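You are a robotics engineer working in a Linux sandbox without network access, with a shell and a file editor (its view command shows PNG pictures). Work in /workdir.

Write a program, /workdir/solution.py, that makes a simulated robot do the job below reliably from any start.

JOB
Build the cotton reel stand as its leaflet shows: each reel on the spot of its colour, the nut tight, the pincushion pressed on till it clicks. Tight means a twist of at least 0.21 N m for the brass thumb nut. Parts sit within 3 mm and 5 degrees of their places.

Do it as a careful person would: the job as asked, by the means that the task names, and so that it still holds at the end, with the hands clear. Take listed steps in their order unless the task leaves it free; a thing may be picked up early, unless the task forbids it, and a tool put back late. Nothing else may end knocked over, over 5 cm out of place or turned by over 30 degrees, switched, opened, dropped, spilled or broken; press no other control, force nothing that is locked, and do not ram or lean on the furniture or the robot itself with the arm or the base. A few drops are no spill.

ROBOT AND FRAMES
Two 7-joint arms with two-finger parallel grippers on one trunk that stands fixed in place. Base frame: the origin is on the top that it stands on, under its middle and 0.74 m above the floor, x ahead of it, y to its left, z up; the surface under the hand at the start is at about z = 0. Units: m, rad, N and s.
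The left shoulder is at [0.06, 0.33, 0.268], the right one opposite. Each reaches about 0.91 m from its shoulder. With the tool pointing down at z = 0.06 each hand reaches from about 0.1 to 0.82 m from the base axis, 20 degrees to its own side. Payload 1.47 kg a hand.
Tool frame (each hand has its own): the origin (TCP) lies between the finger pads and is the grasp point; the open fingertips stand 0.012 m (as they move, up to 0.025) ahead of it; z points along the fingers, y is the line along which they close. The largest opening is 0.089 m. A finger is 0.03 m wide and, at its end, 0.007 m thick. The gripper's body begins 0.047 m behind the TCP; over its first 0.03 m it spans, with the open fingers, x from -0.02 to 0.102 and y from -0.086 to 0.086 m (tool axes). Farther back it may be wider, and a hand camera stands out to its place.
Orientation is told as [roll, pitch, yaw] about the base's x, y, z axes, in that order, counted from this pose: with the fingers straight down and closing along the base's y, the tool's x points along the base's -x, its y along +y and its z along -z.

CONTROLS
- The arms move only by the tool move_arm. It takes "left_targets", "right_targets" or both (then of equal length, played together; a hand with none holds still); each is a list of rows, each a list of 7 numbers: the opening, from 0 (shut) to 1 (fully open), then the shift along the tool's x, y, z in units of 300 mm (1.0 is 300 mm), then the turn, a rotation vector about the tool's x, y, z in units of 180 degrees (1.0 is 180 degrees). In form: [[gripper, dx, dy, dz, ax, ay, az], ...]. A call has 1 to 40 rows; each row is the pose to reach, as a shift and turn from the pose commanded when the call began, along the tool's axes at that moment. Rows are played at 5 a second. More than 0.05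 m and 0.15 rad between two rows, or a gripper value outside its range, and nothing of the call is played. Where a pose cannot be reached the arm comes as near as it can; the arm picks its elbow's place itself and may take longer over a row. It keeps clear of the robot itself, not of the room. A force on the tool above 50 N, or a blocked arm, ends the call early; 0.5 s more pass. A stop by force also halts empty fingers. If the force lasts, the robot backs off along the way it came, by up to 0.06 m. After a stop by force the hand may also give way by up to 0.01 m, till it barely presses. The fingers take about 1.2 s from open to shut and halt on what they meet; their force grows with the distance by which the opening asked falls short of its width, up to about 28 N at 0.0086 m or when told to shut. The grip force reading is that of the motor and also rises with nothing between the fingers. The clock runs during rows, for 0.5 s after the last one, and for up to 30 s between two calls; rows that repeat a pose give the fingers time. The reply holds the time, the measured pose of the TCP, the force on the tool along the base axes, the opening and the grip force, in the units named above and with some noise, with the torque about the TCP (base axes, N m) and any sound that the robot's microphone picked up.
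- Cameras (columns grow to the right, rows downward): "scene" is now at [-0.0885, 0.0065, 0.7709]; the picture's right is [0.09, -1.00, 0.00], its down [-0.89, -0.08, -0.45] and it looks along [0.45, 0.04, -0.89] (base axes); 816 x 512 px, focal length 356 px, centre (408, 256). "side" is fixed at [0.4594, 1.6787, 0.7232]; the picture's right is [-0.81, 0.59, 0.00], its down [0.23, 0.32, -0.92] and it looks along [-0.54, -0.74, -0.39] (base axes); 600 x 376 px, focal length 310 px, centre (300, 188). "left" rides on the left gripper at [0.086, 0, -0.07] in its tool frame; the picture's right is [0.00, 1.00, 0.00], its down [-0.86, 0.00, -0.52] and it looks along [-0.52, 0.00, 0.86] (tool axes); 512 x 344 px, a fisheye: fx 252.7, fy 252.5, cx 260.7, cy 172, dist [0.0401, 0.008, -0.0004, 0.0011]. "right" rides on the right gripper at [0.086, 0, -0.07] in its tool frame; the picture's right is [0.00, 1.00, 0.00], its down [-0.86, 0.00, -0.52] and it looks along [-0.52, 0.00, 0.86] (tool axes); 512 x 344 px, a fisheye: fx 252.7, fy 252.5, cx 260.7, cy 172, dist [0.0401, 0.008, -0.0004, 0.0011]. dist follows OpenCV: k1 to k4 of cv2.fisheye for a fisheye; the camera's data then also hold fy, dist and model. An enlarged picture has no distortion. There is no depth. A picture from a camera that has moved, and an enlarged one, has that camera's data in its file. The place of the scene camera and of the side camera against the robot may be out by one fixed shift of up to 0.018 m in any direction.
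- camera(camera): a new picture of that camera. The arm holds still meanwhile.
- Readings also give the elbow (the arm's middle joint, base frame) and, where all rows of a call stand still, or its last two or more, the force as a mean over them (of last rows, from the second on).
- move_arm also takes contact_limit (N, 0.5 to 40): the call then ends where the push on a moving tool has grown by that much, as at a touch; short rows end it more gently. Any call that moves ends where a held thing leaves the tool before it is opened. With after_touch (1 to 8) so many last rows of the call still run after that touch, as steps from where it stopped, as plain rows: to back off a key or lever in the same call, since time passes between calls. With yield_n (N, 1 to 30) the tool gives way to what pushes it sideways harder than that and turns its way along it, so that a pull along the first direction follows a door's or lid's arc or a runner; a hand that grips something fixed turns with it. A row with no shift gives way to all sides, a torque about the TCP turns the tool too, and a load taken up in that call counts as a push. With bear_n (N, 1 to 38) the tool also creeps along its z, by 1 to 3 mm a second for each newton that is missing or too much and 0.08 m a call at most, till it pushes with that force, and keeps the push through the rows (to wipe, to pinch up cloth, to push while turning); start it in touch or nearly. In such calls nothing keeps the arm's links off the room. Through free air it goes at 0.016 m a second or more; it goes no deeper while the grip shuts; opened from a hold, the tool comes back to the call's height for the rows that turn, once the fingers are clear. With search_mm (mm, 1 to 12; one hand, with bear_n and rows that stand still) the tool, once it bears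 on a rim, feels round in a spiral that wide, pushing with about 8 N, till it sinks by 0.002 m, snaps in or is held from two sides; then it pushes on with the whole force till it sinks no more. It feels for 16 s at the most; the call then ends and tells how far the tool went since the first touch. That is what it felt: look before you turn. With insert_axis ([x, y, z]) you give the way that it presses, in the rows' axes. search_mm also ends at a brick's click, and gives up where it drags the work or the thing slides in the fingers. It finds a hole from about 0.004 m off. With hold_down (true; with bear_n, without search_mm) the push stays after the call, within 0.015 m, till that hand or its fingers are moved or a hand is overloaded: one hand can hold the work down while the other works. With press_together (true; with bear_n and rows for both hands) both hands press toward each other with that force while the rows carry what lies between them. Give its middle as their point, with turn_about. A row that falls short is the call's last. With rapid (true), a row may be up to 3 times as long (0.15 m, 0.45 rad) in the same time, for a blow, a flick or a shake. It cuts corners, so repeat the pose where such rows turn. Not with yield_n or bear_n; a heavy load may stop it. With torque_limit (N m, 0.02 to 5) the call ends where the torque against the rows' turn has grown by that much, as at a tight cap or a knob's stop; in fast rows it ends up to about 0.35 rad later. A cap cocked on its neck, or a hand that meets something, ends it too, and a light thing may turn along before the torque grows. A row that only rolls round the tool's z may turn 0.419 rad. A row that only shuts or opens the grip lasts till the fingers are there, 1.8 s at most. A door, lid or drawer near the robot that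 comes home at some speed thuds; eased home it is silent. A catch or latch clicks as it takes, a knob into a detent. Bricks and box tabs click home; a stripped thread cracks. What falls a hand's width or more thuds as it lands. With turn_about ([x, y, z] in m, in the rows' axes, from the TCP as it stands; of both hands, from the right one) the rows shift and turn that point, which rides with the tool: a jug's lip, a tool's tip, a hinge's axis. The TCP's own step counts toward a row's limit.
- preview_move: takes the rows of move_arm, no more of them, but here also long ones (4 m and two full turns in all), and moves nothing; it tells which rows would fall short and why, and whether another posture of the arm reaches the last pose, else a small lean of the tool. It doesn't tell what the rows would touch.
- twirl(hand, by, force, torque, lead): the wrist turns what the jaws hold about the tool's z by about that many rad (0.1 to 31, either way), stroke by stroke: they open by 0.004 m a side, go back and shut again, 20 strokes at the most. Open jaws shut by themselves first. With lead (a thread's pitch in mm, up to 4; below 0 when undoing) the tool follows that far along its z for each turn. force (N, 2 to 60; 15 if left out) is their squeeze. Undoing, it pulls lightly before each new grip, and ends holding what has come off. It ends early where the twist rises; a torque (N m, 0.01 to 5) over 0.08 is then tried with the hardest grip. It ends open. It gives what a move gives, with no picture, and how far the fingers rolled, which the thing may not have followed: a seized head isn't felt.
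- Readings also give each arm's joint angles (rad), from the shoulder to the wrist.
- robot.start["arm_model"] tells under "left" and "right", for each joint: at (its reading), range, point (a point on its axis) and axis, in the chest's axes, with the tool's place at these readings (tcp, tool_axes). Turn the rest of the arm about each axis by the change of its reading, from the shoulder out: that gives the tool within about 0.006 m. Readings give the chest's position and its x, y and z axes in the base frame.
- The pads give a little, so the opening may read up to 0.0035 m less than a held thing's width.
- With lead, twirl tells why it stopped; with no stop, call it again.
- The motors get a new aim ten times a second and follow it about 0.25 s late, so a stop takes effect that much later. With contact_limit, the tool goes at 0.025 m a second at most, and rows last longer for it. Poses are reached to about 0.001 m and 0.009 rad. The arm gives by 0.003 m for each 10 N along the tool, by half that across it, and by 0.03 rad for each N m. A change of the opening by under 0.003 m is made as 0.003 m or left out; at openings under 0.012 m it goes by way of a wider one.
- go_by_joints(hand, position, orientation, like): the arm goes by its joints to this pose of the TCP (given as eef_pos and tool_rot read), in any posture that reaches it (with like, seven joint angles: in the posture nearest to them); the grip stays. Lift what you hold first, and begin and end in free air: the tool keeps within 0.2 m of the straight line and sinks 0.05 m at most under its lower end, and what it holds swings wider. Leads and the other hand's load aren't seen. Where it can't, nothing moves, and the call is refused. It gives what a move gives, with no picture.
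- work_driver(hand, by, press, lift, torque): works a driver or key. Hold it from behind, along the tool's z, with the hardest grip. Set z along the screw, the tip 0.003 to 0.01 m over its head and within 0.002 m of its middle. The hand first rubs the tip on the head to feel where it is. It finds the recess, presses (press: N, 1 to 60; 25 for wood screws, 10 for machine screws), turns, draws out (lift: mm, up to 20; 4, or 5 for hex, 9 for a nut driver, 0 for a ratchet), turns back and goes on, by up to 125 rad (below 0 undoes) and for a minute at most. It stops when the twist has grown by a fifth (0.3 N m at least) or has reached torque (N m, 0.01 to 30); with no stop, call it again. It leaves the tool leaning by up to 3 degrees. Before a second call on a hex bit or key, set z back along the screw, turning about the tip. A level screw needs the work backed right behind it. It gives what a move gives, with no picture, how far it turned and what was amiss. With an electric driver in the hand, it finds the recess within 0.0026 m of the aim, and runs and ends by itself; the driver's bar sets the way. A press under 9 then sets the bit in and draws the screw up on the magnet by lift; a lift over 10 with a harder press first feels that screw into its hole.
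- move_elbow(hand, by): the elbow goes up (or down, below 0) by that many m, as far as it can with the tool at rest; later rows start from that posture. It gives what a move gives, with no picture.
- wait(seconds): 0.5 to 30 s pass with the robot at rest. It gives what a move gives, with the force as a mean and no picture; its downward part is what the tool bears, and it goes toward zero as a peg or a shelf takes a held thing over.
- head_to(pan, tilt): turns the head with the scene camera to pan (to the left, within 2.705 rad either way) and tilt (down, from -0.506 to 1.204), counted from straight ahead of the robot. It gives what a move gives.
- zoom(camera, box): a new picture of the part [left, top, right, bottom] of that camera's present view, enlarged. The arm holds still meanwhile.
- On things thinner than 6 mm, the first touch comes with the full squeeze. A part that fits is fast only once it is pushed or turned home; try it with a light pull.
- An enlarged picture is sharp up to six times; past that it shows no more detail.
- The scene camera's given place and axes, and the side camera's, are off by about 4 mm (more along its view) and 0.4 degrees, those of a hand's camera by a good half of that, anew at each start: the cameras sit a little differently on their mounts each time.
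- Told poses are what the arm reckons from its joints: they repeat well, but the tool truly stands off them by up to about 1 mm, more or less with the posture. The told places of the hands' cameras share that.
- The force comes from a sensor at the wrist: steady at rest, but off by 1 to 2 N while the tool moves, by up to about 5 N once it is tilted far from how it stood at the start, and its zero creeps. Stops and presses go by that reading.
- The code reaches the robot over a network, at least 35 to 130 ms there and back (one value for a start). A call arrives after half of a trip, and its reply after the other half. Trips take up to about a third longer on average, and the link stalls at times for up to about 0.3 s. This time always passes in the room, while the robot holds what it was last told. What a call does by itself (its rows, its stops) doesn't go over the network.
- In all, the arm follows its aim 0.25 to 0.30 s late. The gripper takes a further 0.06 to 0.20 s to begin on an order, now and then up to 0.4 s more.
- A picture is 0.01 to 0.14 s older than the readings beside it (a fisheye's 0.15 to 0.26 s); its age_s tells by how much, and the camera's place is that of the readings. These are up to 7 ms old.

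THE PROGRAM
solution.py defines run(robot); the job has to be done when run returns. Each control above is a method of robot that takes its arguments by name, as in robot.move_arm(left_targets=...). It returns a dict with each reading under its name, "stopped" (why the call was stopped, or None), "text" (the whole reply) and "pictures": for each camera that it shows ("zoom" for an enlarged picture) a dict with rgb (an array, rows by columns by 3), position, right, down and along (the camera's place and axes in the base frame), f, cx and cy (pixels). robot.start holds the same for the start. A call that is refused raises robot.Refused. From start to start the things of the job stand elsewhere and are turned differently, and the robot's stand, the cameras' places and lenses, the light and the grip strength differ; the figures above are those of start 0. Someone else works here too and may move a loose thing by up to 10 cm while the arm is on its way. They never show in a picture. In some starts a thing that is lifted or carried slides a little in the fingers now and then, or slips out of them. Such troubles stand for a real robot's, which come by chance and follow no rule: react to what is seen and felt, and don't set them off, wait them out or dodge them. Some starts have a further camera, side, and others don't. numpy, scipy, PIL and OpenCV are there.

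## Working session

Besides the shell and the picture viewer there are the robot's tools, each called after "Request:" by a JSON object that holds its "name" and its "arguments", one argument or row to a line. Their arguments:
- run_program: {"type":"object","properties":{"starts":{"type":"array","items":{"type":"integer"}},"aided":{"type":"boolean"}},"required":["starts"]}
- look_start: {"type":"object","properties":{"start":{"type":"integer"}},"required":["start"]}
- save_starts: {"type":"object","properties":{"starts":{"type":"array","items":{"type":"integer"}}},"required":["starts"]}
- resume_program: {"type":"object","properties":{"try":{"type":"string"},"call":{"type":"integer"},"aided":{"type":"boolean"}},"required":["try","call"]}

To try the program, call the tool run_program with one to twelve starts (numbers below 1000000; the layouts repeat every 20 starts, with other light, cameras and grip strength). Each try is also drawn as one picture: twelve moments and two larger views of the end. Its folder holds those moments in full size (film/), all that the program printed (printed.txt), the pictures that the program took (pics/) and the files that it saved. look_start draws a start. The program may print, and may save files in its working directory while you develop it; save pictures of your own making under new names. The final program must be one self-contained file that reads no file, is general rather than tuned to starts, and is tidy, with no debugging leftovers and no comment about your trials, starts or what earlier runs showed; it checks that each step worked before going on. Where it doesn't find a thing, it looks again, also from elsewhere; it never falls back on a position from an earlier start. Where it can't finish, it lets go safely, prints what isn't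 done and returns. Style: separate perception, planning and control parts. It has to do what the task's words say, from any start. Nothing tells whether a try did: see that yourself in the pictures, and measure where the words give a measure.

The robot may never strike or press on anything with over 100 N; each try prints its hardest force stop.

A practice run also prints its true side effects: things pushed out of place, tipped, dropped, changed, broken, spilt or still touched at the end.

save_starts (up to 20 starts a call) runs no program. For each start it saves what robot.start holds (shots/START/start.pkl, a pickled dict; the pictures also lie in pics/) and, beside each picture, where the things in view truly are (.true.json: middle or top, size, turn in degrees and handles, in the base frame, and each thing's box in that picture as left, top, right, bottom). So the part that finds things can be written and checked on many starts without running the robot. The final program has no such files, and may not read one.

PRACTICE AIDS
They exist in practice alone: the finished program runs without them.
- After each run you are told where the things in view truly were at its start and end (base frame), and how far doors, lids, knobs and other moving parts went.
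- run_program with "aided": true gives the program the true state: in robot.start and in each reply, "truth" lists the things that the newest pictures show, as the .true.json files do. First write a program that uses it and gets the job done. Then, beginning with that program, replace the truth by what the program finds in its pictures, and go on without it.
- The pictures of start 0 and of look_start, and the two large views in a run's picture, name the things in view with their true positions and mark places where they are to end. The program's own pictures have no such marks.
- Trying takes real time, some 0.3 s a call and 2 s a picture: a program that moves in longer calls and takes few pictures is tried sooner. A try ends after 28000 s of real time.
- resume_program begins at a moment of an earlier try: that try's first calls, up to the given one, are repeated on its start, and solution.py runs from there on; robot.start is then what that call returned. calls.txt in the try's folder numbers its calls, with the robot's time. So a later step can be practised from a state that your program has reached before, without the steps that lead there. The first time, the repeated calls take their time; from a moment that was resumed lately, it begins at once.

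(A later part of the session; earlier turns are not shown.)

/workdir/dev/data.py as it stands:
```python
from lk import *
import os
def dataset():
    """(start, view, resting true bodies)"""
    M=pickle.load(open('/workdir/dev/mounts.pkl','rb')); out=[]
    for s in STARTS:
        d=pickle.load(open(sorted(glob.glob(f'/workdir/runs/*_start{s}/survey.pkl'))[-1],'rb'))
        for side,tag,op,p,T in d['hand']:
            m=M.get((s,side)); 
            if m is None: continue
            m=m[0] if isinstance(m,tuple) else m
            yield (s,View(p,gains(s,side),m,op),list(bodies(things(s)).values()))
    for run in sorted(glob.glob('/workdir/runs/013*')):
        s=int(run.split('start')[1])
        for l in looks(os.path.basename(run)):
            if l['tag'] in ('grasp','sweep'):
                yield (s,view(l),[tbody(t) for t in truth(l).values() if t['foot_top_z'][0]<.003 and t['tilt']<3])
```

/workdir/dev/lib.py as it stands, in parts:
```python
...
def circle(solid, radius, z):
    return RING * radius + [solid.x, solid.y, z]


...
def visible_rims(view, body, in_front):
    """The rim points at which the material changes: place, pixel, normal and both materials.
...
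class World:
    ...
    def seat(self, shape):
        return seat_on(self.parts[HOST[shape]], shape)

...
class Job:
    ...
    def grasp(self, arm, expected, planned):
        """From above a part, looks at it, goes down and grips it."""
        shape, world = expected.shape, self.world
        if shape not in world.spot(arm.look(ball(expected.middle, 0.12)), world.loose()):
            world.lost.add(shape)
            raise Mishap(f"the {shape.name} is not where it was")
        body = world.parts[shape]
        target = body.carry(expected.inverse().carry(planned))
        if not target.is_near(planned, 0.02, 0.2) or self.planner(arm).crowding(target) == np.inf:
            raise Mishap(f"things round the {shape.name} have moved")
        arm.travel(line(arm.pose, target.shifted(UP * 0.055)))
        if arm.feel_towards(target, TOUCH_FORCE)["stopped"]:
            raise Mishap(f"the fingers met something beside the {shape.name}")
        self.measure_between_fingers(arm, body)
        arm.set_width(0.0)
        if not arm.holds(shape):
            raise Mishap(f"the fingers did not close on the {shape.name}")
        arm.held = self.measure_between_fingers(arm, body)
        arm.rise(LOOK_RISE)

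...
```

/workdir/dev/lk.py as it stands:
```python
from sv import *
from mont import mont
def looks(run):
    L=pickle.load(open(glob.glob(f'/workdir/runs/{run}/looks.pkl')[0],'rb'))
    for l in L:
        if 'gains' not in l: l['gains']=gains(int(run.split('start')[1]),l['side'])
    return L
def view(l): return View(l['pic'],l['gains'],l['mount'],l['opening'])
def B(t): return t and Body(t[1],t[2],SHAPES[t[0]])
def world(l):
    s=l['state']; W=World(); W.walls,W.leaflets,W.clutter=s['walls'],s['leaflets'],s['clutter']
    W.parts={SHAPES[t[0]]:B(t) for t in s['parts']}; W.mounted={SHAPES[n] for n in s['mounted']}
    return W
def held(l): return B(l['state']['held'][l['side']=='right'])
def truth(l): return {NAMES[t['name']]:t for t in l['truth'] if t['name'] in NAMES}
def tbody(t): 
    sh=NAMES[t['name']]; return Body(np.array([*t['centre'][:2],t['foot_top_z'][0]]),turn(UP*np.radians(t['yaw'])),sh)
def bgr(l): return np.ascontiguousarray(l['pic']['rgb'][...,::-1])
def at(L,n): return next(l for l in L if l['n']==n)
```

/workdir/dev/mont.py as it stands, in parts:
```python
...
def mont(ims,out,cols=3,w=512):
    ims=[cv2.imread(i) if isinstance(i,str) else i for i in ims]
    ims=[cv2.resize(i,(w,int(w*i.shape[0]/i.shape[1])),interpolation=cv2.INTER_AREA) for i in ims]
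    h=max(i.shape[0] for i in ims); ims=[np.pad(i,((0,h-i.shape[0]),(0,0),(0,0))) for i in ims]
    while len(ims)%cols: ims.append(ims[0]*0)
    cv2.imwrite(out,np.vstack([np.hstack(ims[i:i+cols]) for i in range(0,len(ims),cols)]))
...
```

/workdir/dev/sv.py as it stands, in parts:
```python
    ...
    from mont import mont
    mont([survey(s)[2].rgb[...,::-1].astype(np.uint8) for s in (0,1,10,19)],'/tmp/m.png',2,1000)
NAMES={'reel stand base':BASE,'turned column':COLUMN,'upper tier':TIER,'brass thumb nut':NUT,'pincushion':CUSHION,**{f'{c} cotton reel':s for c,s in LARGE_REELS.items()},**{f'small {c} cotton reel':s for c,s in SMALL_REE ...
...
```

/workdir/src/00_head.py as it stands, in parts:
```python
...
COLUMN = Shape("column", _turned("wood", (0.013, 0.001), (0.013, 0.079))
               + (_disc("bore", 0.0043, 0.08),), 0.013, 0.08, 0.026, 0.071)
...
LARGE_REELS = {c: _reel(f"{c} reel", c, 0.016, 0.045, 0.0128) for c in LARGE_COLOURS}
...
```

Request:
{"name": "run_program", "arguments": {
  "starts": [0,1,3,6,8,9,10,11,12,14,18,19],
  "aided": true
}}

```text
start 0: the simulator could not run this start; take another

start 1: the program ran to its end; ended at 1506 s after 696 calls; force stops 0; side effects: none; picture: runs/016_start1/film.png
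truly, at the start (base frame, m): reel stand base middle [0.357, -0.184, 0.09], turned -171.0 degrees; red cotton reel middle [0.364, 0.052, 0.023], turned -79.0 degrees; orange cotton reel middle [0.389, 0.157, 0.023], turned 91.0 degrees; yellow cotton reel middle [0.208, 0.103, 0.023], turned -25.0 degrees; green cotton reel middle [0.271, 0.115, 0.023], turned 62.0 degrees; blue cotton reel middle [0.367, 0.24, 0.023], turned -107.0 degrees; purple cotton reel middle [0.193, -0.155, 0.023], turned -129.0 degrees; small white cotton reel middle [0.182, -0.342, 0.016], turned -147.0 degrees; small black cotton reel middle [0.249, -0.316, 0.016], turned 103.0 degrees; small pink cotton reel middle [0.194, -0.226, 0.016], turned -156.0 degrees; turned column middle [0.446, -0.003, 0.04], turned 149.0 degrees; upper tier middle [0.25, -0.464, 0.022], turned 139.0 degrees; brass thumb nut middle [0.238, -0.031, 0.007], turned -116.0 degrees; pincushion middle [0.437, -0.403, 0.019], turned -136.0 degrees; reel stand leaflet middle [0.6, -0.119, 0.133], turned -92.0 degrees
truly, at the end (base frame, m): reel stand base middle [0.321, -0.474, 0.09], turned -37.0 degrees; red cotton reel middle [0.371, -0.512, 0.049], turned -92.0 degrees; orange cotton reel middle [0.379, -0.448, 0.049], turned -16.0 degrees; yellow cotton reel middle [0.328, -0.41, 0.049], turned -122.0 degrees; green cotton reel middle [0.269, -0.435, 0.049], turned 164.0 degrees; blue cotton reel middle [0.261, -0.498, 0.049], turned -116.0 degrees; purple cotton reel middle [0.313, -0.537, 0.049], turned -146.0 degrees; small white cotton reel middle [0.359, -0.48, 0.13], turned 38.0 degrees; small black cotton reel middle [0.308, -0.44, 0.13], turned -92.0 degrees; small pink cotton reel middle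 [0.299, -0.504, 0.13], turned 90.0 degrees; turned column middle [0.321, -0.474, 0.066], turned -78.0 degrees; upper tier middle [0.321, -0.474, 0.128], turned -38.0 degrees; brass thumb nut middle [0.321, -0.474, 0.157], turned -11.0 degrees; pincushion middle [0.175, -0.107, 0.019], turned 0.0 degrees; red peg middle [0.401, 0.44, 0.065], turned 90.0 degrees
Trying again: the red reel is not between the fingers.
Trying again: things round the red reel have moved.
Trying again: the fingers met something beside the upper tier.
Trying again: the right arm can't take the small white reel that way.
Trying again: the right arm can't take the small white reel that way.
Trying again: the right arm can't take the small white reel that way.
Trying again: the right arm can't take the small white reel that way.
Trying again: the right arm can't take the small white reel that way.
Trying again: the right arm can't take the small white reel that way.
Trying again: the right arm fell short.
While withdrawing: the right arm fell short.
Trying again: the stand is not where it was.
Stopped because the base can't be found. Not done: the pincushion is not in its place.

start 3: the simulator could not run this start; take another

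start 6: the program ran to its end; ended at 1892 s after 885 calls; force stops 0; side effects: none; picture: runs/016_start6/film.png
truly, at the start (base frame, m): reel stand base middle [0.193, 0.007, 0.09], turned -35.0 degrees; red cotton reel middle [0.246, 0.361, 0.023], turned 172.0 degrees; orange cotton reel middle [0.361, 0.364, 0.023], turned -83.0 degrees; yellow cotton reel middle [0.413, 0.179, 0.023], turned 22.0 degrees; green cotton reel middle [0.301, 0.213, 0.023], turned -66.0 degrees; blue cotton reel middle [0.393, 0.309, 0.023], turned -80.0 degrees; purple cotton reel middle [0.237, 0.236, 0.023], turned -153.0 degrees; small white cotton reel middle [0.396, -0.348, 0.016], turned -97.0 degrees; small black cotton reel middle [0.348, 0.082, 0.016], turned 111.0 degrees; small pink cotton reel middle [0.434, -0.412, 0.016], turned 64.0 degrees; turned column middle [0.483, 0.093, 0.04], turned -119.0 degrees; upper tier middle [0.444, -0.142, 0.022], turned 11.0 degrees; brass thumb nut middle [0.433, 0.033, 0.007], turned 99.0 degrees; pincushion middle [0.231, -0.255, 0.019], turned 137.0 degrees; reel stand leaflet middle [0.629, 0.186, 0.133], turned -91.0 degrees; red peg middle [0.458, 0.58, 0.065], turned 90.0 degrees
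truly, at the end (base frame, m): reel stand base middle [0.207, -0.41, 0.09], turned 104.0 degrees; red cotton reel middle [0.193, -0.348, 0.049], turned 40.0 degrees; orange cotton reel middle [0.147, -0.392, 0.049], turned 36.0 degrees; yellow cotton reel middle [0.162, -0.454, 0.049], turned -152.0 degrees; green cotton reel middle [0.223, -0.473, 0.049], turned 113.0 degrees; blue cotton reel middle [0.27, -0.428, 0.049], turned 15.0 degrees; purple cotton reel middle [0.254, -0.366, 0.049], turned 163.0 degrees; small white cotton reel middle [0.182, -0.384, 0.13], turned -129.0 degrees; small black cotton reel middle [0.197, -0.446, 0.13], turned 146.0 degrees; small pink cotton reel middle [0.244, -0.402, 0.13], turned -40.0 degrees; turned column middle [0.208, -0.41, 0.066], turned 75.0 degrees; upper tier middle [0.208, -0.411, 0.128], turned 104.0 degrees; brass thumb nut middle [0.207, -0.41, 0.157], turned -147.0 degrees; pincushion middle [0.319, -0.415, 0.023], turned -24.0 degrees; red peg middle [0.401, 0.58, 0.065], turned 90.0 degrees
Trying again: the left arm was stopped: stopped in row 9 (left hand): the held thing left the tool; the commanded pose is now the measured one.
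Trying again: the right arm was stopped: stopped in row 14 (right hand): the held thing left the tool; the commanded pose is now the measured one.
Trying again: the right arm fell short.
While withdrawing: the right arm fell short.
Trying again: the stand is not where it was.
Trying again: the right arm fell short.
Trying again: the right arm fell short.
Trying again: the right arm was stopped: stopped in row 14 (right hand): the held thing left the tool; the commanded pose is now the measured one.
Trying again: neither arm can take the pincushion.
Trying again: neither arm can take the pincushion.
Stopped because 7 attempts at one step failed. Not done: the pincushion is not in its place.

start 8: the program did not end by itself; ended at 10 s after 13 calls; force stops 0; side effects: none; picture: runs/016_start8/film.png
truly, at the start (base frame, m): reel stand base middle [0.337, -0.02, 0.09], turned -179.0 degrees; red cotton reel middle [0.403, 0.383, 0.023], turned -39.0 degrees; orange cotton reel middle [0.29, 0.15, 0.023], turned 62.0 degrees; yellow cotton reel middle [0.281, 0.352, 0.023], turned -84.0 degrees; green cotton reel middle [0.415, 0.112, 0.023], turned -40.0 degrees; blue cotton reel middle [0.194, -0.204, 0.023], turned 117.0 degrees; purple cotton reel middle [0.476, 0.085, 0.023], turned 12.0 degrees; small white cotton reel middle [0.258, -0.148, 0.016], turned -171.0 degrees; small black cotton reel middle [0.404, -0.317, 0.016], turned 61.0 degrees; small pink cotton reel middle [0.202, 0.071, 0.016], turned 138.0 degrees; turned column middle [0.483, 0.239, 0.04], turned -70.0 degrees; upper tier middle [0.422, -0.195, 0.022], turned 9.0 degrees; brass thumb nut middle [0.411, -0.374, 0.007], turned 75.0 degrees; pincushion middle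 [0.125, -0.122, 0.019], turned -167.0 degrees; reel stand leaflet middle [0.627, -0.04, 0.133], turned -90.0 degrees; red peg middle [0.401, 0.48, 0.065], turned 90.0 degrees
truly, at the end (base frame, m): reel stand base middle [0.337, -0.02, 0.09], turned -179.0 degrees; red cotton reel middle [0.403, 0.383, 0.023], turned -39.0 degrees; orange cotton reel middle [0.29, 0.15, 0.023], turned 62.0 degrees; yellow cotton reel middle [0.281, 0.352, 0.023], turned -84.0 degrees; green cotton reel middle [0.415, 0.112, 0.023], turned -40.0 degrees; blue cotton reel middle [0.194, -0.204, 0.023], turned 117.0 degrees; purple cotton reel middle [0.476, 0.085, 0.023], turned 12.0 degrees; small white cotton reel middle [0.258, -0.148, 0.016], turned -171.0 degrees; small black cotton reel middle [0.404, -0.317, 0.016], turned 61.0 degrees; small pink cotton reel middle [0.202, 0.071, 0.016], turned 138.0 degrees; turned column middle [0.483, 0.239, 0.04], turned -70.0 degrees; upper tier middle [0.422, -0.195, 0.022], turned 9.0 degrees; brass thumb nut middle [0.411, -0.374, 0.007], turned 75.0 degrees; pincushion middle [0.125, -0.122, 0.019], turned -167.0 degrees

start 9: the simulator could not run this start; take another

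start 10: the simulator could not run this start; take another

start 11: the simulator could not run this start; take another

start 12: the program ran to its end; ended at 656 s after 184 calls; force stops 0; side effects: none; picture: runs/016_start12/film.png
truly, at the start (base frame, m): reel stand base middle [0.224, 0.025, 0.09], turned 93.0 degrees; red cotton reel middle [0.227, 0.256, 0.023], turned -143.0 degrees; orange cotton reel middle [0.432, 0.357, 0.023], turned -13.0 degrees; yellow cotton reel middle [0.306, 0.218, 0.023], turned 50.0 degrees; green cotton reel middle [0.29, 0.324, 0.023], turned -159.0 degrees; blue cotton reel middle [0.421, 0.019, 0.023], turned -66.0 degrees; purple cotton reel middle [0.16, 0.175, 0.023], turned 75.0 degrees; small white cotton reel middle [0.455, -0.074, 0.016], turned 61.0 degrees; small black cotton reel middle [0.412, -0.179, 0.016], turned 21.0 degrees; small pink cotton reel middle [0.362, -0.111, 0.016], turned 29.0 degrees; turned column middle [0.374, 0.373, 0.04], turned -91.0 degrees; upper tier middle [0.183, -0.229, 0.022], turned -8.0 degrees; brass thumb nut middle [0.403, -0.311, 0.007], turned -84.0 degrees; pincushion middle [0.342, -0.244, 0.019], turned -85.0 degrees; reel stand leaflet middle [0.624, 0.074, 0.133], turned -90.0 degrees
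truly, at the end (base frame, m): reel stand base middle [0.224, 0.025, 0.09], turned 93.0 degrees; red cotton reel middle [0.227, 0.256, 0.023], turned -143.0 degrees; orange cotton reel middle [0.432, 0.357, 0.023], turned -13.0 degrees; yellow cotton reel middle [0.306, 0.218, 0.023], turned 50.0 degrees; green cotton reel middle [0.29, 0.324, 0.023], turned -159.0 degrees; blue cotton reel middle [0.421, 0.019, 0.023], turned -66.0 degrees; purple cotton reel middle [0.16, 0.175, 0.023], turned 75.0 degrees; small white cotton reel middle [0.455, -0.074, 0.016], turned 61.0 degrees; small black cotton reel middle [0.412, -0.179, 0.016], turned 21.0 degrees; small pink cotton reel middle [0.362, -0.111, 0.016], turned 29.0 degrees; turned column middle [0.225, 0.025, 0.066], turned -103.0 degrees; upper tier middle [0.183, -0.229, 0.022], turned -8.0 degrees; brass thumb nut middle [0.403, -0.311, 0.007], turned -84.0 degrees; pincushion middle [0.342, -0.244, 0.019], turned -85.0 degrees; red peg middle [0.401, 0.58, 0.065], turned 90.0 degrees
Trying again: the column is not in its place.
Stopped because the column can't be found. Not done: the column is not in its place; the red reel is not in its place; the orange reel is not in its place; the yellow reel is not in its place; the green reel is not in its place; the blue reel is not in its place; the purple reel is not in its place; the upper tier is not in its place; the small white reel is not in its place; the small black reel is not in its place; the small pink reel is not in its place; the thumb nut is not in its place; the pincushion is not in its place; the nut is not tight.

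start 14: the program ran to its end; ended at 1676 s after 778 calls; force stops 0; side effects: reel base is still touched; picture: runs/016_start14/film.png
truly, at the start (base frame, m): reel stand base middle [0.248, -0.099, 0.09], turned 14.0 degrees; red cotton reel middle [0.326, 0.145, 0.023], turned -22.0 degrees; orange cotton reel middle [0.344, 0.09, 0.023], turned -173.0 degrees; yellow cotton reel middle [0.162, 0.142, 0.023], turned -64.0 degrees; green cotton reel middle [0.466, 0.071, 0.023], turned 8.0 degrees; blue cotton reel middle [0.258, -0.274, 0.023], turned -102.0 degrees; purple cotton reel middle [0.414, -0.25, 0.023], turned -26.0 degrees; small white cotton reel middle [0.539, -0.487, 0.016], turned 146.0 degrees; small black cotton reel middle [0.253, -0.588, 0.016], turned -2.0 degrees; small pink cotton reel middle [0.396, -0.463, 0.016], turned -87.0 degrees; turned column middle [0.4, -0.103, 0.04], turned -136.0 degrees; upper tier middle [0.286, -0.412, 0.022], turned -25.0 degrees; brass thumb nut middle [0.184, -0.557, 0.007], turned -1.0 degrees; pincushion middle [0.407, -0.528, 0.019], turned 37.0 degrees; reel stand leaflet middle [0.565, -0.2, 0.133], turned -89.0 degrees; red peg middle [0.408, 0.33, 0.065], turned 90.0 degrees
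truly, at the end (base frame, m): reel stand base middle [0.176, -0.177, 0.122], turned -8.0 degrees; red cotton reel middle [0.229, -0.203, 0.073], turned -84.0 degrees; orange cotton reel middle [0.199, -0.15, 0.053], turned 45.0 degrees; yellow cotton reel middle [0.137, -0.141, 0.066], turned 47.0 degrees; green cotton reel middle [0.104, -0.186, 0.098], turned -51.0 degrees; blue cotton reel middle [0.134, -0.239, 0.118], turned -116.0 degrees; purple cotton reel middle [0.196, -0.248, 0.106], turned 4.0 degrees; small white cotton reel middle [0.218, -0.145, 0.141], turned -43.0 degrees; small black cotton reel middle [0.155, -0.137, 0.153], turned 100.0 degrees; small pink cotton reel middle [0.185, -0.19, 0.173], turned -95.0 degrees; turned column middle [0.17, -0.187, 0.101], turned -169.0 degrees; upper tier middle [0.185, -0.159, 0.155], turned -7.0 degrees; brass thumb nut middle [0.192, -0.146, 0.179], turned -9.0 degrees; pincushion middle [0.182, 0.081, 0.019], turned -173.0 degrees; red peg middle [0.351, 0.39, 0.065], turned 90.0 degrees
Trying again: the fingers met something beside the upper tier.
Trying again: the fingers met something beside the upper tier.
Trying again: the fingers met something beside the upper tier.
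Trying again: the fingers met something beside the upper tier.
Trying again: the fingers met something beside the upper tier.
Trying again: the fingers met something beside the upper tier.
Trying again: the right arm fell short.
While withdrawing: the right arm fell short.
Trying again: the stand is not where it was.
Trying again: the right arm fell short.
Trying again: the right arm fell short.
Trying again: the right arm fell short.
Trying again: the right arm fell short.
Stopped because the base can't be found. Not done: the pincushion is not in its place.

start 18: the simulator could not run this start; take another

start 19: the program ran to its end; ended at 1609 s after 800 calls; force stops 0; side effects: reel cushion is still touched; picture: runs/016_start19/film.png
truly, at the start (base frame, m): reel stand base middle [0.355, 0.011, 0.09], turned -85.0 degrees; red cotton reel middle [0.196, -0.042, 0.023], turned -165.0 degrees; orange cotton reel middle [0.258, 0.414, 0.023], turned 74.0 degrees; yellow cotton reel middle [0.379, 0.157, 0.023], turned 65.0 degrees; green cotton reel middle [0.393, 0.236, 0.023], turned 70.0 degrees; blue cotton reel middle [0.309, 0.184, 0.023], turned 41.0 degrees; purple cotton reel middle [0.135, 0.246, 0.023], turned -130.0 degrees; small white cotton reel middle [0.38, -0.419, 0.016], turned 134.0 degrees; small black cotton reel middle [0.322, -0.131, 0.016], turned 6.0 degrees; small pink cotton reel middle [0.149, 0.039, 0.016], turned 126.0 degrees; turned column middle [0.28, 0.287, 0.04], turned -129.0 degrees; upper tier middle [0.364, -0.245, 0.022], turned 118.0 degrees; brass thumb nut middle [0.042, -0.224, 0.007], turned 60.0 degrees; pincushion middle [0.242, -0.379, 0.019], turned 116.0 degrees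; reel stand leaflet middle [0.577, 0.01, 0.133], turned -90.0 degrees; red peg middle [0.408, 0.53, 0.065], turned 90.0 degrees
truly, at the end (base frame, m): reel stand base middle [0.181, 0.034, 0.09], turned -116.0 degrees; red cotton reel middle [0.152, -0.023, 0.049], turned -172.0 degrees; orange cotton reel middle [0.216, -0.019, 0.049], turned 116.0 degrees; yellow cotton reel middle [0.245, 0.038, 0.049], turned -18.0 degrees; green cotton reel middle [0.209, 0.092, 0.049], turned 86.0 degrees; blue cotton reel middle [0.145, 0.088, 0.049], turned 73.0 degrees; purple cotton reel middle [0.117, 0.03, 0.049], turned 96.0 degrees; small white cotton reel middle [0.183, -0.003, 0.13], turned 67.0 degrees; small black cotton reel middle [0.213, 0.055, 0.13], turned 86.0 degrees; small pink cotton reel middle [0.149, 0.051, 0.13], turned 82.0 degrees; turned column middle [0.181, 0.034, 0.066], turned -173.0 degrees; upper tier middle [0.181, 0.034, 0.128], turned -117.0 degrees; brass thumb nut middle [0.181, 0.034, 0.157], turned -14.0 degrees; pincushion middle [0.157, 0.049, 0.219], turned 65.0 degrees; red peg middle [0.351, 0.53, 0.065], turned 90.0 degrees; red peg middle [0.351, 0.59, 0.065], turned 90.0 degrees
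Trying again: the left arm can't take the purple reel that way.
Trying again: the left arm can't take the purple reel that way.
Trying again: the left arm can't take the purple reel that way.
Trying again: the left arm can't take the purple reel that way.
Trying again: go_by_joints was refused: it found no way there; nothing moved.
Trying again: the right arm fell short.
While withdrawing: the right arm fell short.
Trying again: the stand is not where it was.
Trying again: the right arm fell short.
Trying again: the right arm fell short.
While withdrawing: the right arm fell short.
Trying again: the stand is not where it was.
Could not set the part down: the right arm was stopped: stopped in row 7 (right hand): the held thing left the tool; the commanded pose is now the measured one.
While withdrawing: the right arm fell short.
Stopped because the base can't be found. Not done: the pincushion is not in its place.
```

```bash
cd /workdir; free -m; cat /sys/fs/cgroup/memory.max 2>/dev/null; ls runs | tail -12; for s in 1 6 14 19; do echo "--- $s"; grep -A14 -m1 "== mount pincushion" runs/016_start$s/trace.txt | cut -c1-420; done; cat runs/016_start8/printed.txt; tail -3 runs/016_start8/calls.txt | cut -c1-200
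```

```text
               total        used        free      shared  buff/cache   available
Mem:            3984         364        3329          13         516        3619
Swap:              0           0           0
016_start0
016_start1
016_start10
016_start11
016_start12
016_start14
016_start18
016_start19
016_start3
016_start6
016_start8
016_start9
--- 1
[502 1174.9] == mount pincushion
[505 1183.6] grasp right tilt -0.0 yaw 90 [ 0.4355 -0.4027  0.    ]
[509 1188.3]     measure pincushi sup 0.87 n 83 d [-0.3, -0.3, 0.0] rot [0.0, 0.0, 0.0]
[511 1190.8]     measure pincushi sup 0.85 n 66 d [-0.2, 0.9, 0.0] rot [0.0, 0.0, 0.0]
[518 1199.9]     line_up pincushi sup 0.87 n 68 d [0.6, 0.0, -0.1] rot [-1.7, -0.0, -0.0]
[518 1199.9]     track upper ti sup 0.82 n 730 d [0.2, 0.1, 0.0] rot [0.0, 0.0, -0.1]
[521 1205.7]   * move_arm {'contact_limit': 22.0} [0.3575, -0.1836, 0.1967] F [2.2, 4.1, -2.2] open 0.0469 right joints allow a turn about the tool's z of: [1.745, -6.109] | heard: snap | stopped in row 7 (right hand): the force on the tool changed by as much as was asked; the commanded pose now lies on the row's line, as far along as the tool got
[522 1207.1] !! MISHAP the right arm fell short
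[523 1209.3] !! MISHAP the right arm fell short
[523 1209.3] == mount pincushion
[526 1210.9]     line_up pincushi sup 0.81 n 70 d [1.0, 0.1, -0.1] rot [-2.3, -0.0, 0.0]
[526 1210.9]     track upper ti sup 0.25 n 728 d [-0.7, -0.6, 0.0] rot [0.0, 0.0, -0.3]
[526 1210.9] !! MISHAP the stand is not where it was
[526 1210.9] == mount pincushion
[526 1210.9] == search base
--- 6
[486 1111.9] == mount pincushion
[492 1130.3] grasp right tilt -0.3 yaw 90 [ 0.2305 -0.2545 -0.    ]
[496 1135.1]     measure pincushi sup 0.98 n 67 d [0.1, -0.1, 0.0] rot [0.0, 0.0, 0.0]
[498 1137.7]     measure pincushi sup 0.97 n 52 d [0.1, -0.8, 0.0] rot [0.0, 0.0, 0.0]
[505 1147.4]     line_up pincushi sup 0.98 n 52 d [0.4, -0.0, -0.2] rot [-0.5, -0.1, -0.0]
[505 1147.4]     track upper ti sup 0.86 n 697 d [0.4, -0.1, 0.0] rot [0.0, 0.0, 0.2]
[508 1153.1]   * move_arm {'contact_limit': 22.0} [0.1929, 0.0068, 0.1985] F [0.4, -2.2, -1.1] open 0.0472 right joints allow a turn about the tool's z of: [0.349, -5.76] | heard: snap | stopped in row 7 (right hand): the force on the tool changed by as much as was asked; the commanded pose now lies on the row's line, as far along as the tool got
[509 1154.5] !! MISHAP the right arm fell short
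[510 1156.7] !! MISHAP the right arm fell short
[510 1156.7] == mount pincushion
[513 1158.6]     line_up pincushi sup 0.95 n 52 d [0.2, -0.0, -0.1] rot [-0.2, -0.1, 0.0]
[513 1158.6]     track upper ti sup 0.2 n 688 d [0.4, 1.4, 0.0] rot [0.0, 0.0, 0.2]
[513 1158.6] !! MISHAP the stand is not where it was
[513 1158.6] == mount pincushion
[513 1158.6] == search base
--- 14
[458 1119.8] == mount pincushion
[461 1125.5] grasp right tilt -0.0 yaw 120 [ 0.4075 -0.5287 -0.    ]
[465 1130.6]     measure pincushi sup 0.84 n 82 d [-0.3, -0.3, -0.0] rot [0.0, 0.0, 0.0]
[467 1133.2]     measure pincushi sup 0.84 n 66 d [-0.4, -0.2, -0.0] rot [0.0, 0.0, 0.0]
[474 1144.6]     line_up pincushi sup 0.84 n 67 d [0.9, 0.0, -0.3] rot [-2.0, -1.2, -0.0]
[474 1144.6]     track upper ti sup 0.86 n 892 d [-0.9, -0.0, 0.0] rot [0.0, 0.0, 0.0]
[477 1150.6]   * move_arm {'contact_limit': 22.0} [0.2489, -0.1001, 0.1967] F [0.1, 2.6, 0.4] open 0.0471 right joints allow a turn about the tool's z of: [2.094, -6.109] | heard: snap | stopped in row 7 (right hand): the force on the tool changed by as much as was asked; the commanded pose now lies on the row's line, as far along as the tool got
[478 1152.0] !! MISHAP the right arm fell short
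[479 1154.3] !! MISHAP the right arm fell short
[479 1154.3] == mount pincushion
[482 1156.2]     line_up pincushi sup 0.84 n 70 d [0.6, -0.0, 0.0] rot [-1.8, -1.0, 0.0]
[482 1156.2]     track upper ti sup 0.28 n 938 d [0.6, -1.3, 0.0] rot [0.0, 0.0, 0.3]
[482 1156.2] !! MISHAP the stand is not where it was
[482 1156.2] == mount pincushion
[482 1156.2] == search base
--- 19
[486 1052.8] == mount pincushion
[489 1062.4] grasp right tilt -0.3 yaw -75 [ 0.242  -0.3791 -0.    ]
[493 1067.3]     measure pincushi sup 1.0 n 69 d [-0.4, -0.1, -0.1] rot [0.0, 0.0, 0.0]
[495 1070.1]     measure pincushi sup 0.99 n 53 d [-0.3, -0.4, -0.1] rot [0.0, 0.0, 0.0]
[502 1080.9]     line_up pincushi sup 1.0 n 52 d [0.2, -0.1, -0.2] rot [0.1, 0.0, 0.0]
[502 1080.9]     track upper ti sup 0.93 n 673 d [0.2, 0.8, 0.0] rot [0.0, 0.0, -0.1]
[505 1086.9]   * move_arm {'contact_limit': 22.0} [0.3553, 0.013, 0.1993] F [0.9, -0.8, 0.4] open 0.0467 right joints allow a turn about the tool's z of: [4.363, -1.745] | heard: snap | stopped in row 7 (right hand): the force on the tool changed by as much as was asked; the commanded pose now lies on the row's line, as far along as the tool got
[506 1088.3] !! MISHAP the right arm fell short
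[507 1090.6] !! MISHAP the right arm fell short
[507 1090.6] == mount pincushion
[510 1092.3]     line_up pincushi sup 0.98 n 52 d [0.0, -0.1, -0.1] rot [0.0, 0.0, -0.0]
[510 1092.3]     track upper ti sup 0.23 n 676 d [-1.4, 0.2, 0.0] rot [0.0, 0.0, -0.1]
[510 1092.3] !! MISHAP the stand is not where it was
[510 1092.3] == mount pincushion
[510 1092.3] == search base
11 10.0 s zoom
12 10.2 s zoom
13 10.3 s zoom
```

```bash
cd /workdir; tail -qn1 runs/016_start{1,6,12,14,19}/trace.txt; echo "--- 1"; grep -n -B4 -A3 "red reel is not between\|met something" runs/016_start1/trace.txt | cut -c1-330; grep -A22 "== mount small white" runs/016_start1/trace.txt | cut -c1-260 | head -30;  echo "--- 12"; grep -A22 "== mount column" runs/016_start12/trace.txt | cut -c1-200 | head -20; echo "--- 14";  grep -A9 -m2 "== mount upper" runs/016_start14/trace.txt | cut -c1-200
```

```text
[696 1506.1] end cpu 277
[885 1892.2] end cpu 765
[184  656.3] end cpu 505
[778 1675.6] end cpu 331
[799 1609.4] end cpu 271
--- 1
11-[ 78  188.5]     judge 0.77
12-[ 81  195.6] == mount red reel
13-[ 88  210.0] grasp right tilt -0.0 yaw -90 [ 0.3636  0.0521 -0.    ]
14-[ 92  218.5]     measure red reel sup 0.0 n 258 d [0.0, 0.0, 0.0] rot [0.0, 0.0, 0.0]
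15:[ 92  218.5] !! MISHAP the red reel is not between the fingers
16-[ 99  231.7] == mount red reel
17-[106  244.7] grasp right tilt -0.0 yaw -90 [ 0.3636  0.0518 -0.    ]
18-[107  244.7] !! MISHAP things round the red reel have moved
--
66-[280  563.2]     judge 0.91
67-[283  570.5] == mount upper tier
68-[286  579.7] grasp right tilt -0.0 yaw -165 [ 0.2484 -0.463   0.    ]
69-[289  586.2]   * move_arm {'contact_limit': 8.0} [0.2488, -0.4642, 0.0442] F [0.5, 0.6, -0.9] open 0.0409 right joints allow a turn about the tool's z of: [3.491, -2.967] | stopped in row 5 (right hand): the force on the tool changed by as much as was asked; the commanded pose now lies on the row's line, as far along as the t
70:[289  586.2] !! MISHAP the fingers met something beside the upper tier
71-[292  591.8] == mount upper tier
72-[295  598.8] grasp right tilt -0.0 yaw -165 [ 0.2495 -0.4642 -0.    ]
73-[299  608.2]     measure upper ti sup 0.9 n 181 d [0.5, 0.5, -0.0] rot [0.0, 0.0, -0.2]
[313  633.0] == mount small white reel
[313  633.0] == aside small white reel
[315  637.8] PREVIEW right hand would fall short: row 13, 14, 15 (row 13: the arm would meet the robot's body; short by 0.007 m and 0.0 rad; no clear posture reaches the last pose from here; it does with the tool turned b
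[315  637.8] !! MISHAP the right arm can't take the small white reel that way
[315  637.8] == mount small white reel
[315  637.8] == aside small white reel
[317  643.0] PREVIEW right hand would fall short: row 14, 15, 16 (row 14: the arm would meet the robot's body; short by 0.009 m and 0.0 rad; another posture of the arm reaches the last pose)
[317  643.0] !! MISHAP the right arm can't take the small white reel that way
[317  643.0] == mount small white reel
[317  643.0] == aside small white reel
[325  663.0] PREVIEW right hand would fall short: row 11, 12 (row 11: the arm would meet the robot's body; short by 0.004 m and 0.0 rad; another posture of the arm reaches the last pose)
[325  663.0] !! MISHAP the right arm can't take the small white reel that way
[328  667.8] == mount small white reel
[328  667.8] == aside small white reel
[333  676.7] PREVIEW right hand would fall short: row 7, 8, 9 (row 7: the arm would meet the robot's body; short by 0.008 m and 0.0 rad; no clear posture reaches the last pose from here; it does with the tool turned by [-
[333  676.7] !! MISHAP the right arm can't take the small white reel that way
[336  681.8] == mount small white reel
[336  681.8] == aside small white reel
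[341  697.1] PREVIEW right hand would fall short: row 6, 7, 8 (row 6: the arm would meet the robot's body; short by 0.009 m and 0.0 rad; another posture of the arm reaches the last pose)
[341  697.1] !! MISHAP the right arm can't take the small white reel that way
[344  702.9] == mount small white reel
[344  702.9] == aside small white reel
[349  715.1] PREVIEW right hand would fall short: row 17, 18, 19 (row 17: the arm would meet the robot's body; short by 0.007 m and 0.0 rad; another posture of the arm reaches the last pose)
[349  715.1] !! MISHAP the right arm can't take the small white reel that way
[351  718.2] == mount small white reel
[351  718.2] == aside small white reel
[354  736.5] grasp right tilt -0.6 yaw -30 [ 0.1806 -0.3424 -0.    ]
[358  743.7]     measure small wh sup 0.96 n 245 d [0.2, 0.0, 0.1] rot [0.0, 0.0, 0.0]
[360  745.7]     measure small wh sup 0.9 n 213 d [-0.2, -0.1, -0.1] rot [0.0, 0.0, 0.0]
[365  757.9]   * move_arm {'contact_limit': 4.0} [0.1796, 0.0801, 0.0318] F [2.9, 0.3, 2.0] open 0.0241 right joints allow a turn about the tool's z of: [5.411, -2.094] | stopped in row 3 (right hand): the force on the tool changed by as much as was asked; the
--- 12
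[ 57  109.9] == mount column
[ 60  145.0] grasp left tilt -0.0 yaw -120 [0.375  0.3732 0.    ]
[ 64  152.3]     measure column sup 0.98 n 102 d [-0.4, 0.2, 0.0] rot [0.0, 0.0, 0.0]
[ 66  154.5]     measure column sup 0.95 n 89 d [-0.3, 0.2, -0.0] rot [0.0, 0.0, 0.0]
[ 76  169.0]     line_up column sup 0.86 n 89 d [0.1, -0.1, -0.2] rot [-0.0, 0.0, -0.0]
[ 76  169.0]     track base sup 1.0 n 282 d [-0.3, 0.1, 0.0] rot [0.0, 0.0, -0.3]
[ 81  180.7]     confirm column sup 0.31 n 102 d [0.4, -0.1, 4.9] rot [0.0, 0.0, 0.0]
[ 81  180.7]     judge 0.63
[ 81  180.7] !! MISHAP the column is not in its place
[ 87  191.1] == mount column
[ 87  191.1] == search column
[101  201.8] == sweep column
[184  656.3] end cpu 505
--- 14
[261  543.6] == mount upper tier
[264  552.4] grasp right tilt -0.0 yaw -90 [ 0.286  -0.4117 -0.    ]
[267  559.4]   * move_arm {'contact_limit': 8.0} [0.2862, -0.4128, 0.0445] F [-0.4, 0.3, 0.2] open 0.0395 right joints allow a turn about the tool's z of: [2.618, -1.92] | stopped in row 5 (right hand
[267  559.4] !! MISHAP the fingers met something beside the upper tier
[270  565.2] == mount upper tier
[273  579.3] grasp right tilt -0.0 yaw -90 [ 0.2866 -0.4124 -0.    ]
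[276  586.0]   * move_arm {'contact_limit': 8.0} [0.2875, -0.4129, 0.0449] F [0.0, 0.6, -0.2] open 0.0395 right joints allow a turn about the tool's z of: [2.793, -1.92] | stopped in row 5 (right hand
[276  586.0] !! MISHAP the fingers met something beside the upper tier
[279  591.8] == mount upper tier
[282  608.6] grasp right tilt -0.0 yaw -90 [ 0.2869 -0.4125 -0.    ]
[285  616.6]   * move_arm {'contact_limit': 8.0} [0.2877, -0.4126, 0.0445] F [-0.3, 0.8, 0.7] open 0.0395 right joints allow a turn about the tool's z of: [2.967, -1.92] | stopped in row 5 (right hand
[285  616.6] !! MISHAP the fingers met something beside the upper tier
[288  622.3] == mount upper tier
[291  631.5] grasp right tilt -0.0 yaw -90 [ 0.2877 -0.4126 -0.    ]
```

```bash
cd /workdir; echo "--- 6"; awk '/left the tool/ && c<4 {c++; p=12} p>0 {print; p--}' runs/016_start6/trace.txt | cut -c1-250 | head -40; echo "--- 19"; grep "PREVIEW\|MISHAP\|== " runs/016_start19/trace.txt | cut -c1-230 | head -32
```

```text
--- 6
[ 80  150.7]   * move_arm {} [0.3371, 0.0191, 0.2975] F [0.1, 0.6, -0.2] open 0.0 left joints allow a turn about the tool's z of: [4.887, -1.222] | heard: thud | stopped in row 9 (left hand): the held thing left the tool; the commanded pose is now th
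[ 80  150.7] !! MISHAP the left arm was stopped: stopped in row 9 (left hand): the held thing left the tool; the commanded pose is now the measured one
[ 84  159.2] == mount column
[ 84  159.2] == search column
[108  222.4] grasp left tilt -0.0 yaw -120 [0.3994 0.0419 0.    ]
[112  236.9]     measure column sup 0.9 n 102 d [0.2, 0.2, 0.0] rot [0.0, 0.0, 0.0]
[114  239.1]     measure column sup 0.81 n 89 d [-0.1, -0.4, -0.0] rot [0.0, 0.0, 0.0]
[121  248.9]     line_up column sup 0.82 n 90 d [0.8, -0.1, -1.2] rot [-0.6, 0.3, -0.0]
[121  248.9]     track base sup 1.0 n 270 d [-0.5, -0.1, 0.0] rot [0.0, 0.0, -0.2]
[126  261.3]     confirm column sup 0.62 n 103 d [-0.5, -0.3, -0.7] rot [0.0, 0.0, 0.0]
[126  261.3]     judge 0.76
[132  271.7] == mount red reel
[138  287.6] grasp left tilt -0.3 yaw -60 [0.2452 0.361  0.    ]
[346  697.4]   * move_arm {} [0.3538, -0.1244, 0.2196] F [0.1, 0.1, 0.2] open 0.0 right joints allow a turn about the tool's z of: [2.269, -5.585] | heard: thud | stopped in row 14 (right hand): the held thing left the tool; the commanded pose is now
[346  697.4] !! MISHAP the right arm was stopped: stopped in row 14 (right hand): the held thing left the tool; the commanded pose is now the measured one
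[350  704.3] == mount small white reel
[350  704.3] == search small white reel
[370  762.4] grasp right tilt -0.0 yaw 75 [ 0.3761 -0.1675  0.    ]
[374  770.7]     measure small wh sup 0.91 n 257 d [0.4, -0.1, -0.0] rot [0.0, 0.0, 0.0]
[376  772.7]     measure small wh sup 0.88 n 234 d [0.6, -0.5, -0.0] rot [0.0, 0.0, 0.0]
[380  780.6]     line_up small wh sup 0.85 n 233 d [-0.2, -0.1, -0.1] rot [0.0, 0.5, -0.0]
[380  780.6]     track upper ti sup 0.98 n 85 d [0.1, -0.2, 0.0] rot [0.0, 0.0, 0.2]
[385  787.9]     confirm small wh sup 0.97 n 275 d [0.6, 0.5, -0.1] rot [0.0, 0.0, 0.0]
[385  787.9]     judge 0.99
[388  795.0] == mount small black reel
[394  805.3] grasp left tilt -0.0 yaw -150 [0.3488 0.083  0.    ]
--- 19
[ 52  112.4] == mount column
[ 81  170.1] == mount red reel
[111  226.9] == mount orange reel
[134  282.6] == mount yellow reel
[158  332.6] == mount green reel
[188  380.3] == mount blue reel
[217  427.1] == mount purple reel
[219  429.1] PREVIEW left hand would fall short: row 22, 23, 24 (row 22: the arm would meet the robot's body; short by 0.008 m and 0.0 rad; no clear posture reaches the last pose from here)
[219  429.1] !! MISHAP the left arm can't take the purple reel that way
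[219  429.1] == mount purple reel
[227  440.4] PREVIEW left hand would fall short: row 5, 6, 7 (row 5: the arm would meet the robot's body; short by 0.005 m and 0.0 rad; no clear posture reaches the last pose from here; it does with the tool turned by [-0
[227  440.4] !! MISHAP the left arm can't take the purple reel that way
[234  452.1] == mount purple reel
[242  462.3] PREVIEW left hand would fall short: row 4, 5, 6 (row 4: the arm would meet the robot's body; short by 0.004 m and 0.0 rad; another posture of the arm reaches the last pose)
[242  462.3] !! MISHAP the left arm can't take the purple reel that way
[249  473.4] == mount purple reel
[254  486.0] PREVIEW left hand would fall short: row 7, 8, 9 (row 7: the arm would meet the robot's body; short by 0.006 m and 0.0 rad; no clear posture reaches the last pose from here)
[254  486.0] !! MISHAP the left arm can't take the purple reel that way
[258  493.5] == mount purple reel
[279  528.7] !! MISHAP go_by_joints was refused: it found no way there; nothing moved
[280  530.5] == mount purple reel
[299  561.2] == mount upper tier
[326  614.6] == mount small white reel
[350  658.1] == mount small black reel
[380  708.5] == mount small pink reel
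[410  758.1] == mount thumb nut
[410  758.1] == aside thumb nut
[486 1052.8] == mount pincushion
[506 1088.3] !! MISHAP the right arm fell short
[507 1090.6] !! MISHAP the right arm fell short
[507 1090.6] == mount pincushion
[510 1092.3] !! MISHAP the stand is not where it was
```

```bash
cd /workdir/dev; cat > /tmp/v.py <<'EOF'
import sys; sys.path.insert(0,'/workdir/dev')
from data import *
ims=[]
def add(l,body=None,t=''):
    im=bgr(l).copy()
    if body is not None:
        for u in visible_rims(view(l),body,())[1]: cv2.circle(im,tuple(np.int32(u*16)),16,(0,255,0),-1,shift=4)
    cv2.putText(im,f"{t} {l['n']} {l['tag']}",(2,24),0,.7,(0,255,0)); ims.append(im)
L=looks('016_start1')
for n in (89,92,107): add(at(L,n),None,'s1'); print(n,truth(at(L,n)).get(LARGE_REELS['red']))
add(at(L,299),None,'s1')
L=looks('016_start12'); l=at(L,81); W=world(l); add(l,W.seat(COLUMN),'s12'); add(l,None)
L=looks('016_start14'); l=[l for l in L if l['tag']=='measure_between_fingers' and l['n']>264][0]; add(l,None,'s14')
mont(ims,'/tmp/m.png',4,480)
EOF
python /tmp/v.py
```

```text
89 {'name': 'red cotton reel', 'centre': [0.364, 0.052, 0.023], 'size': [0.032, 0.032, 0.045], 'yaw': -79.0, 'tilt': 0, 'foot_top_z': [0.0, 0.045]}
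92 {'name': 'red cotton reel', 'centre': [0.313, 0.082, 0.023], 'size': [0.032, 0.032, 0.045], 'yaw': -84.0, 'tilt': 0, 'foot_top_z': [0.0, 0.045]}
107 {'name': 'red cotton reel', 'centre': [0.313, 0.082, 0.023], 'size': [0.032, 0.032, 0.045], 'yaw': -84.0, 'tilt': 0, 'foot_top_z': [0.0, 0.045]}
```

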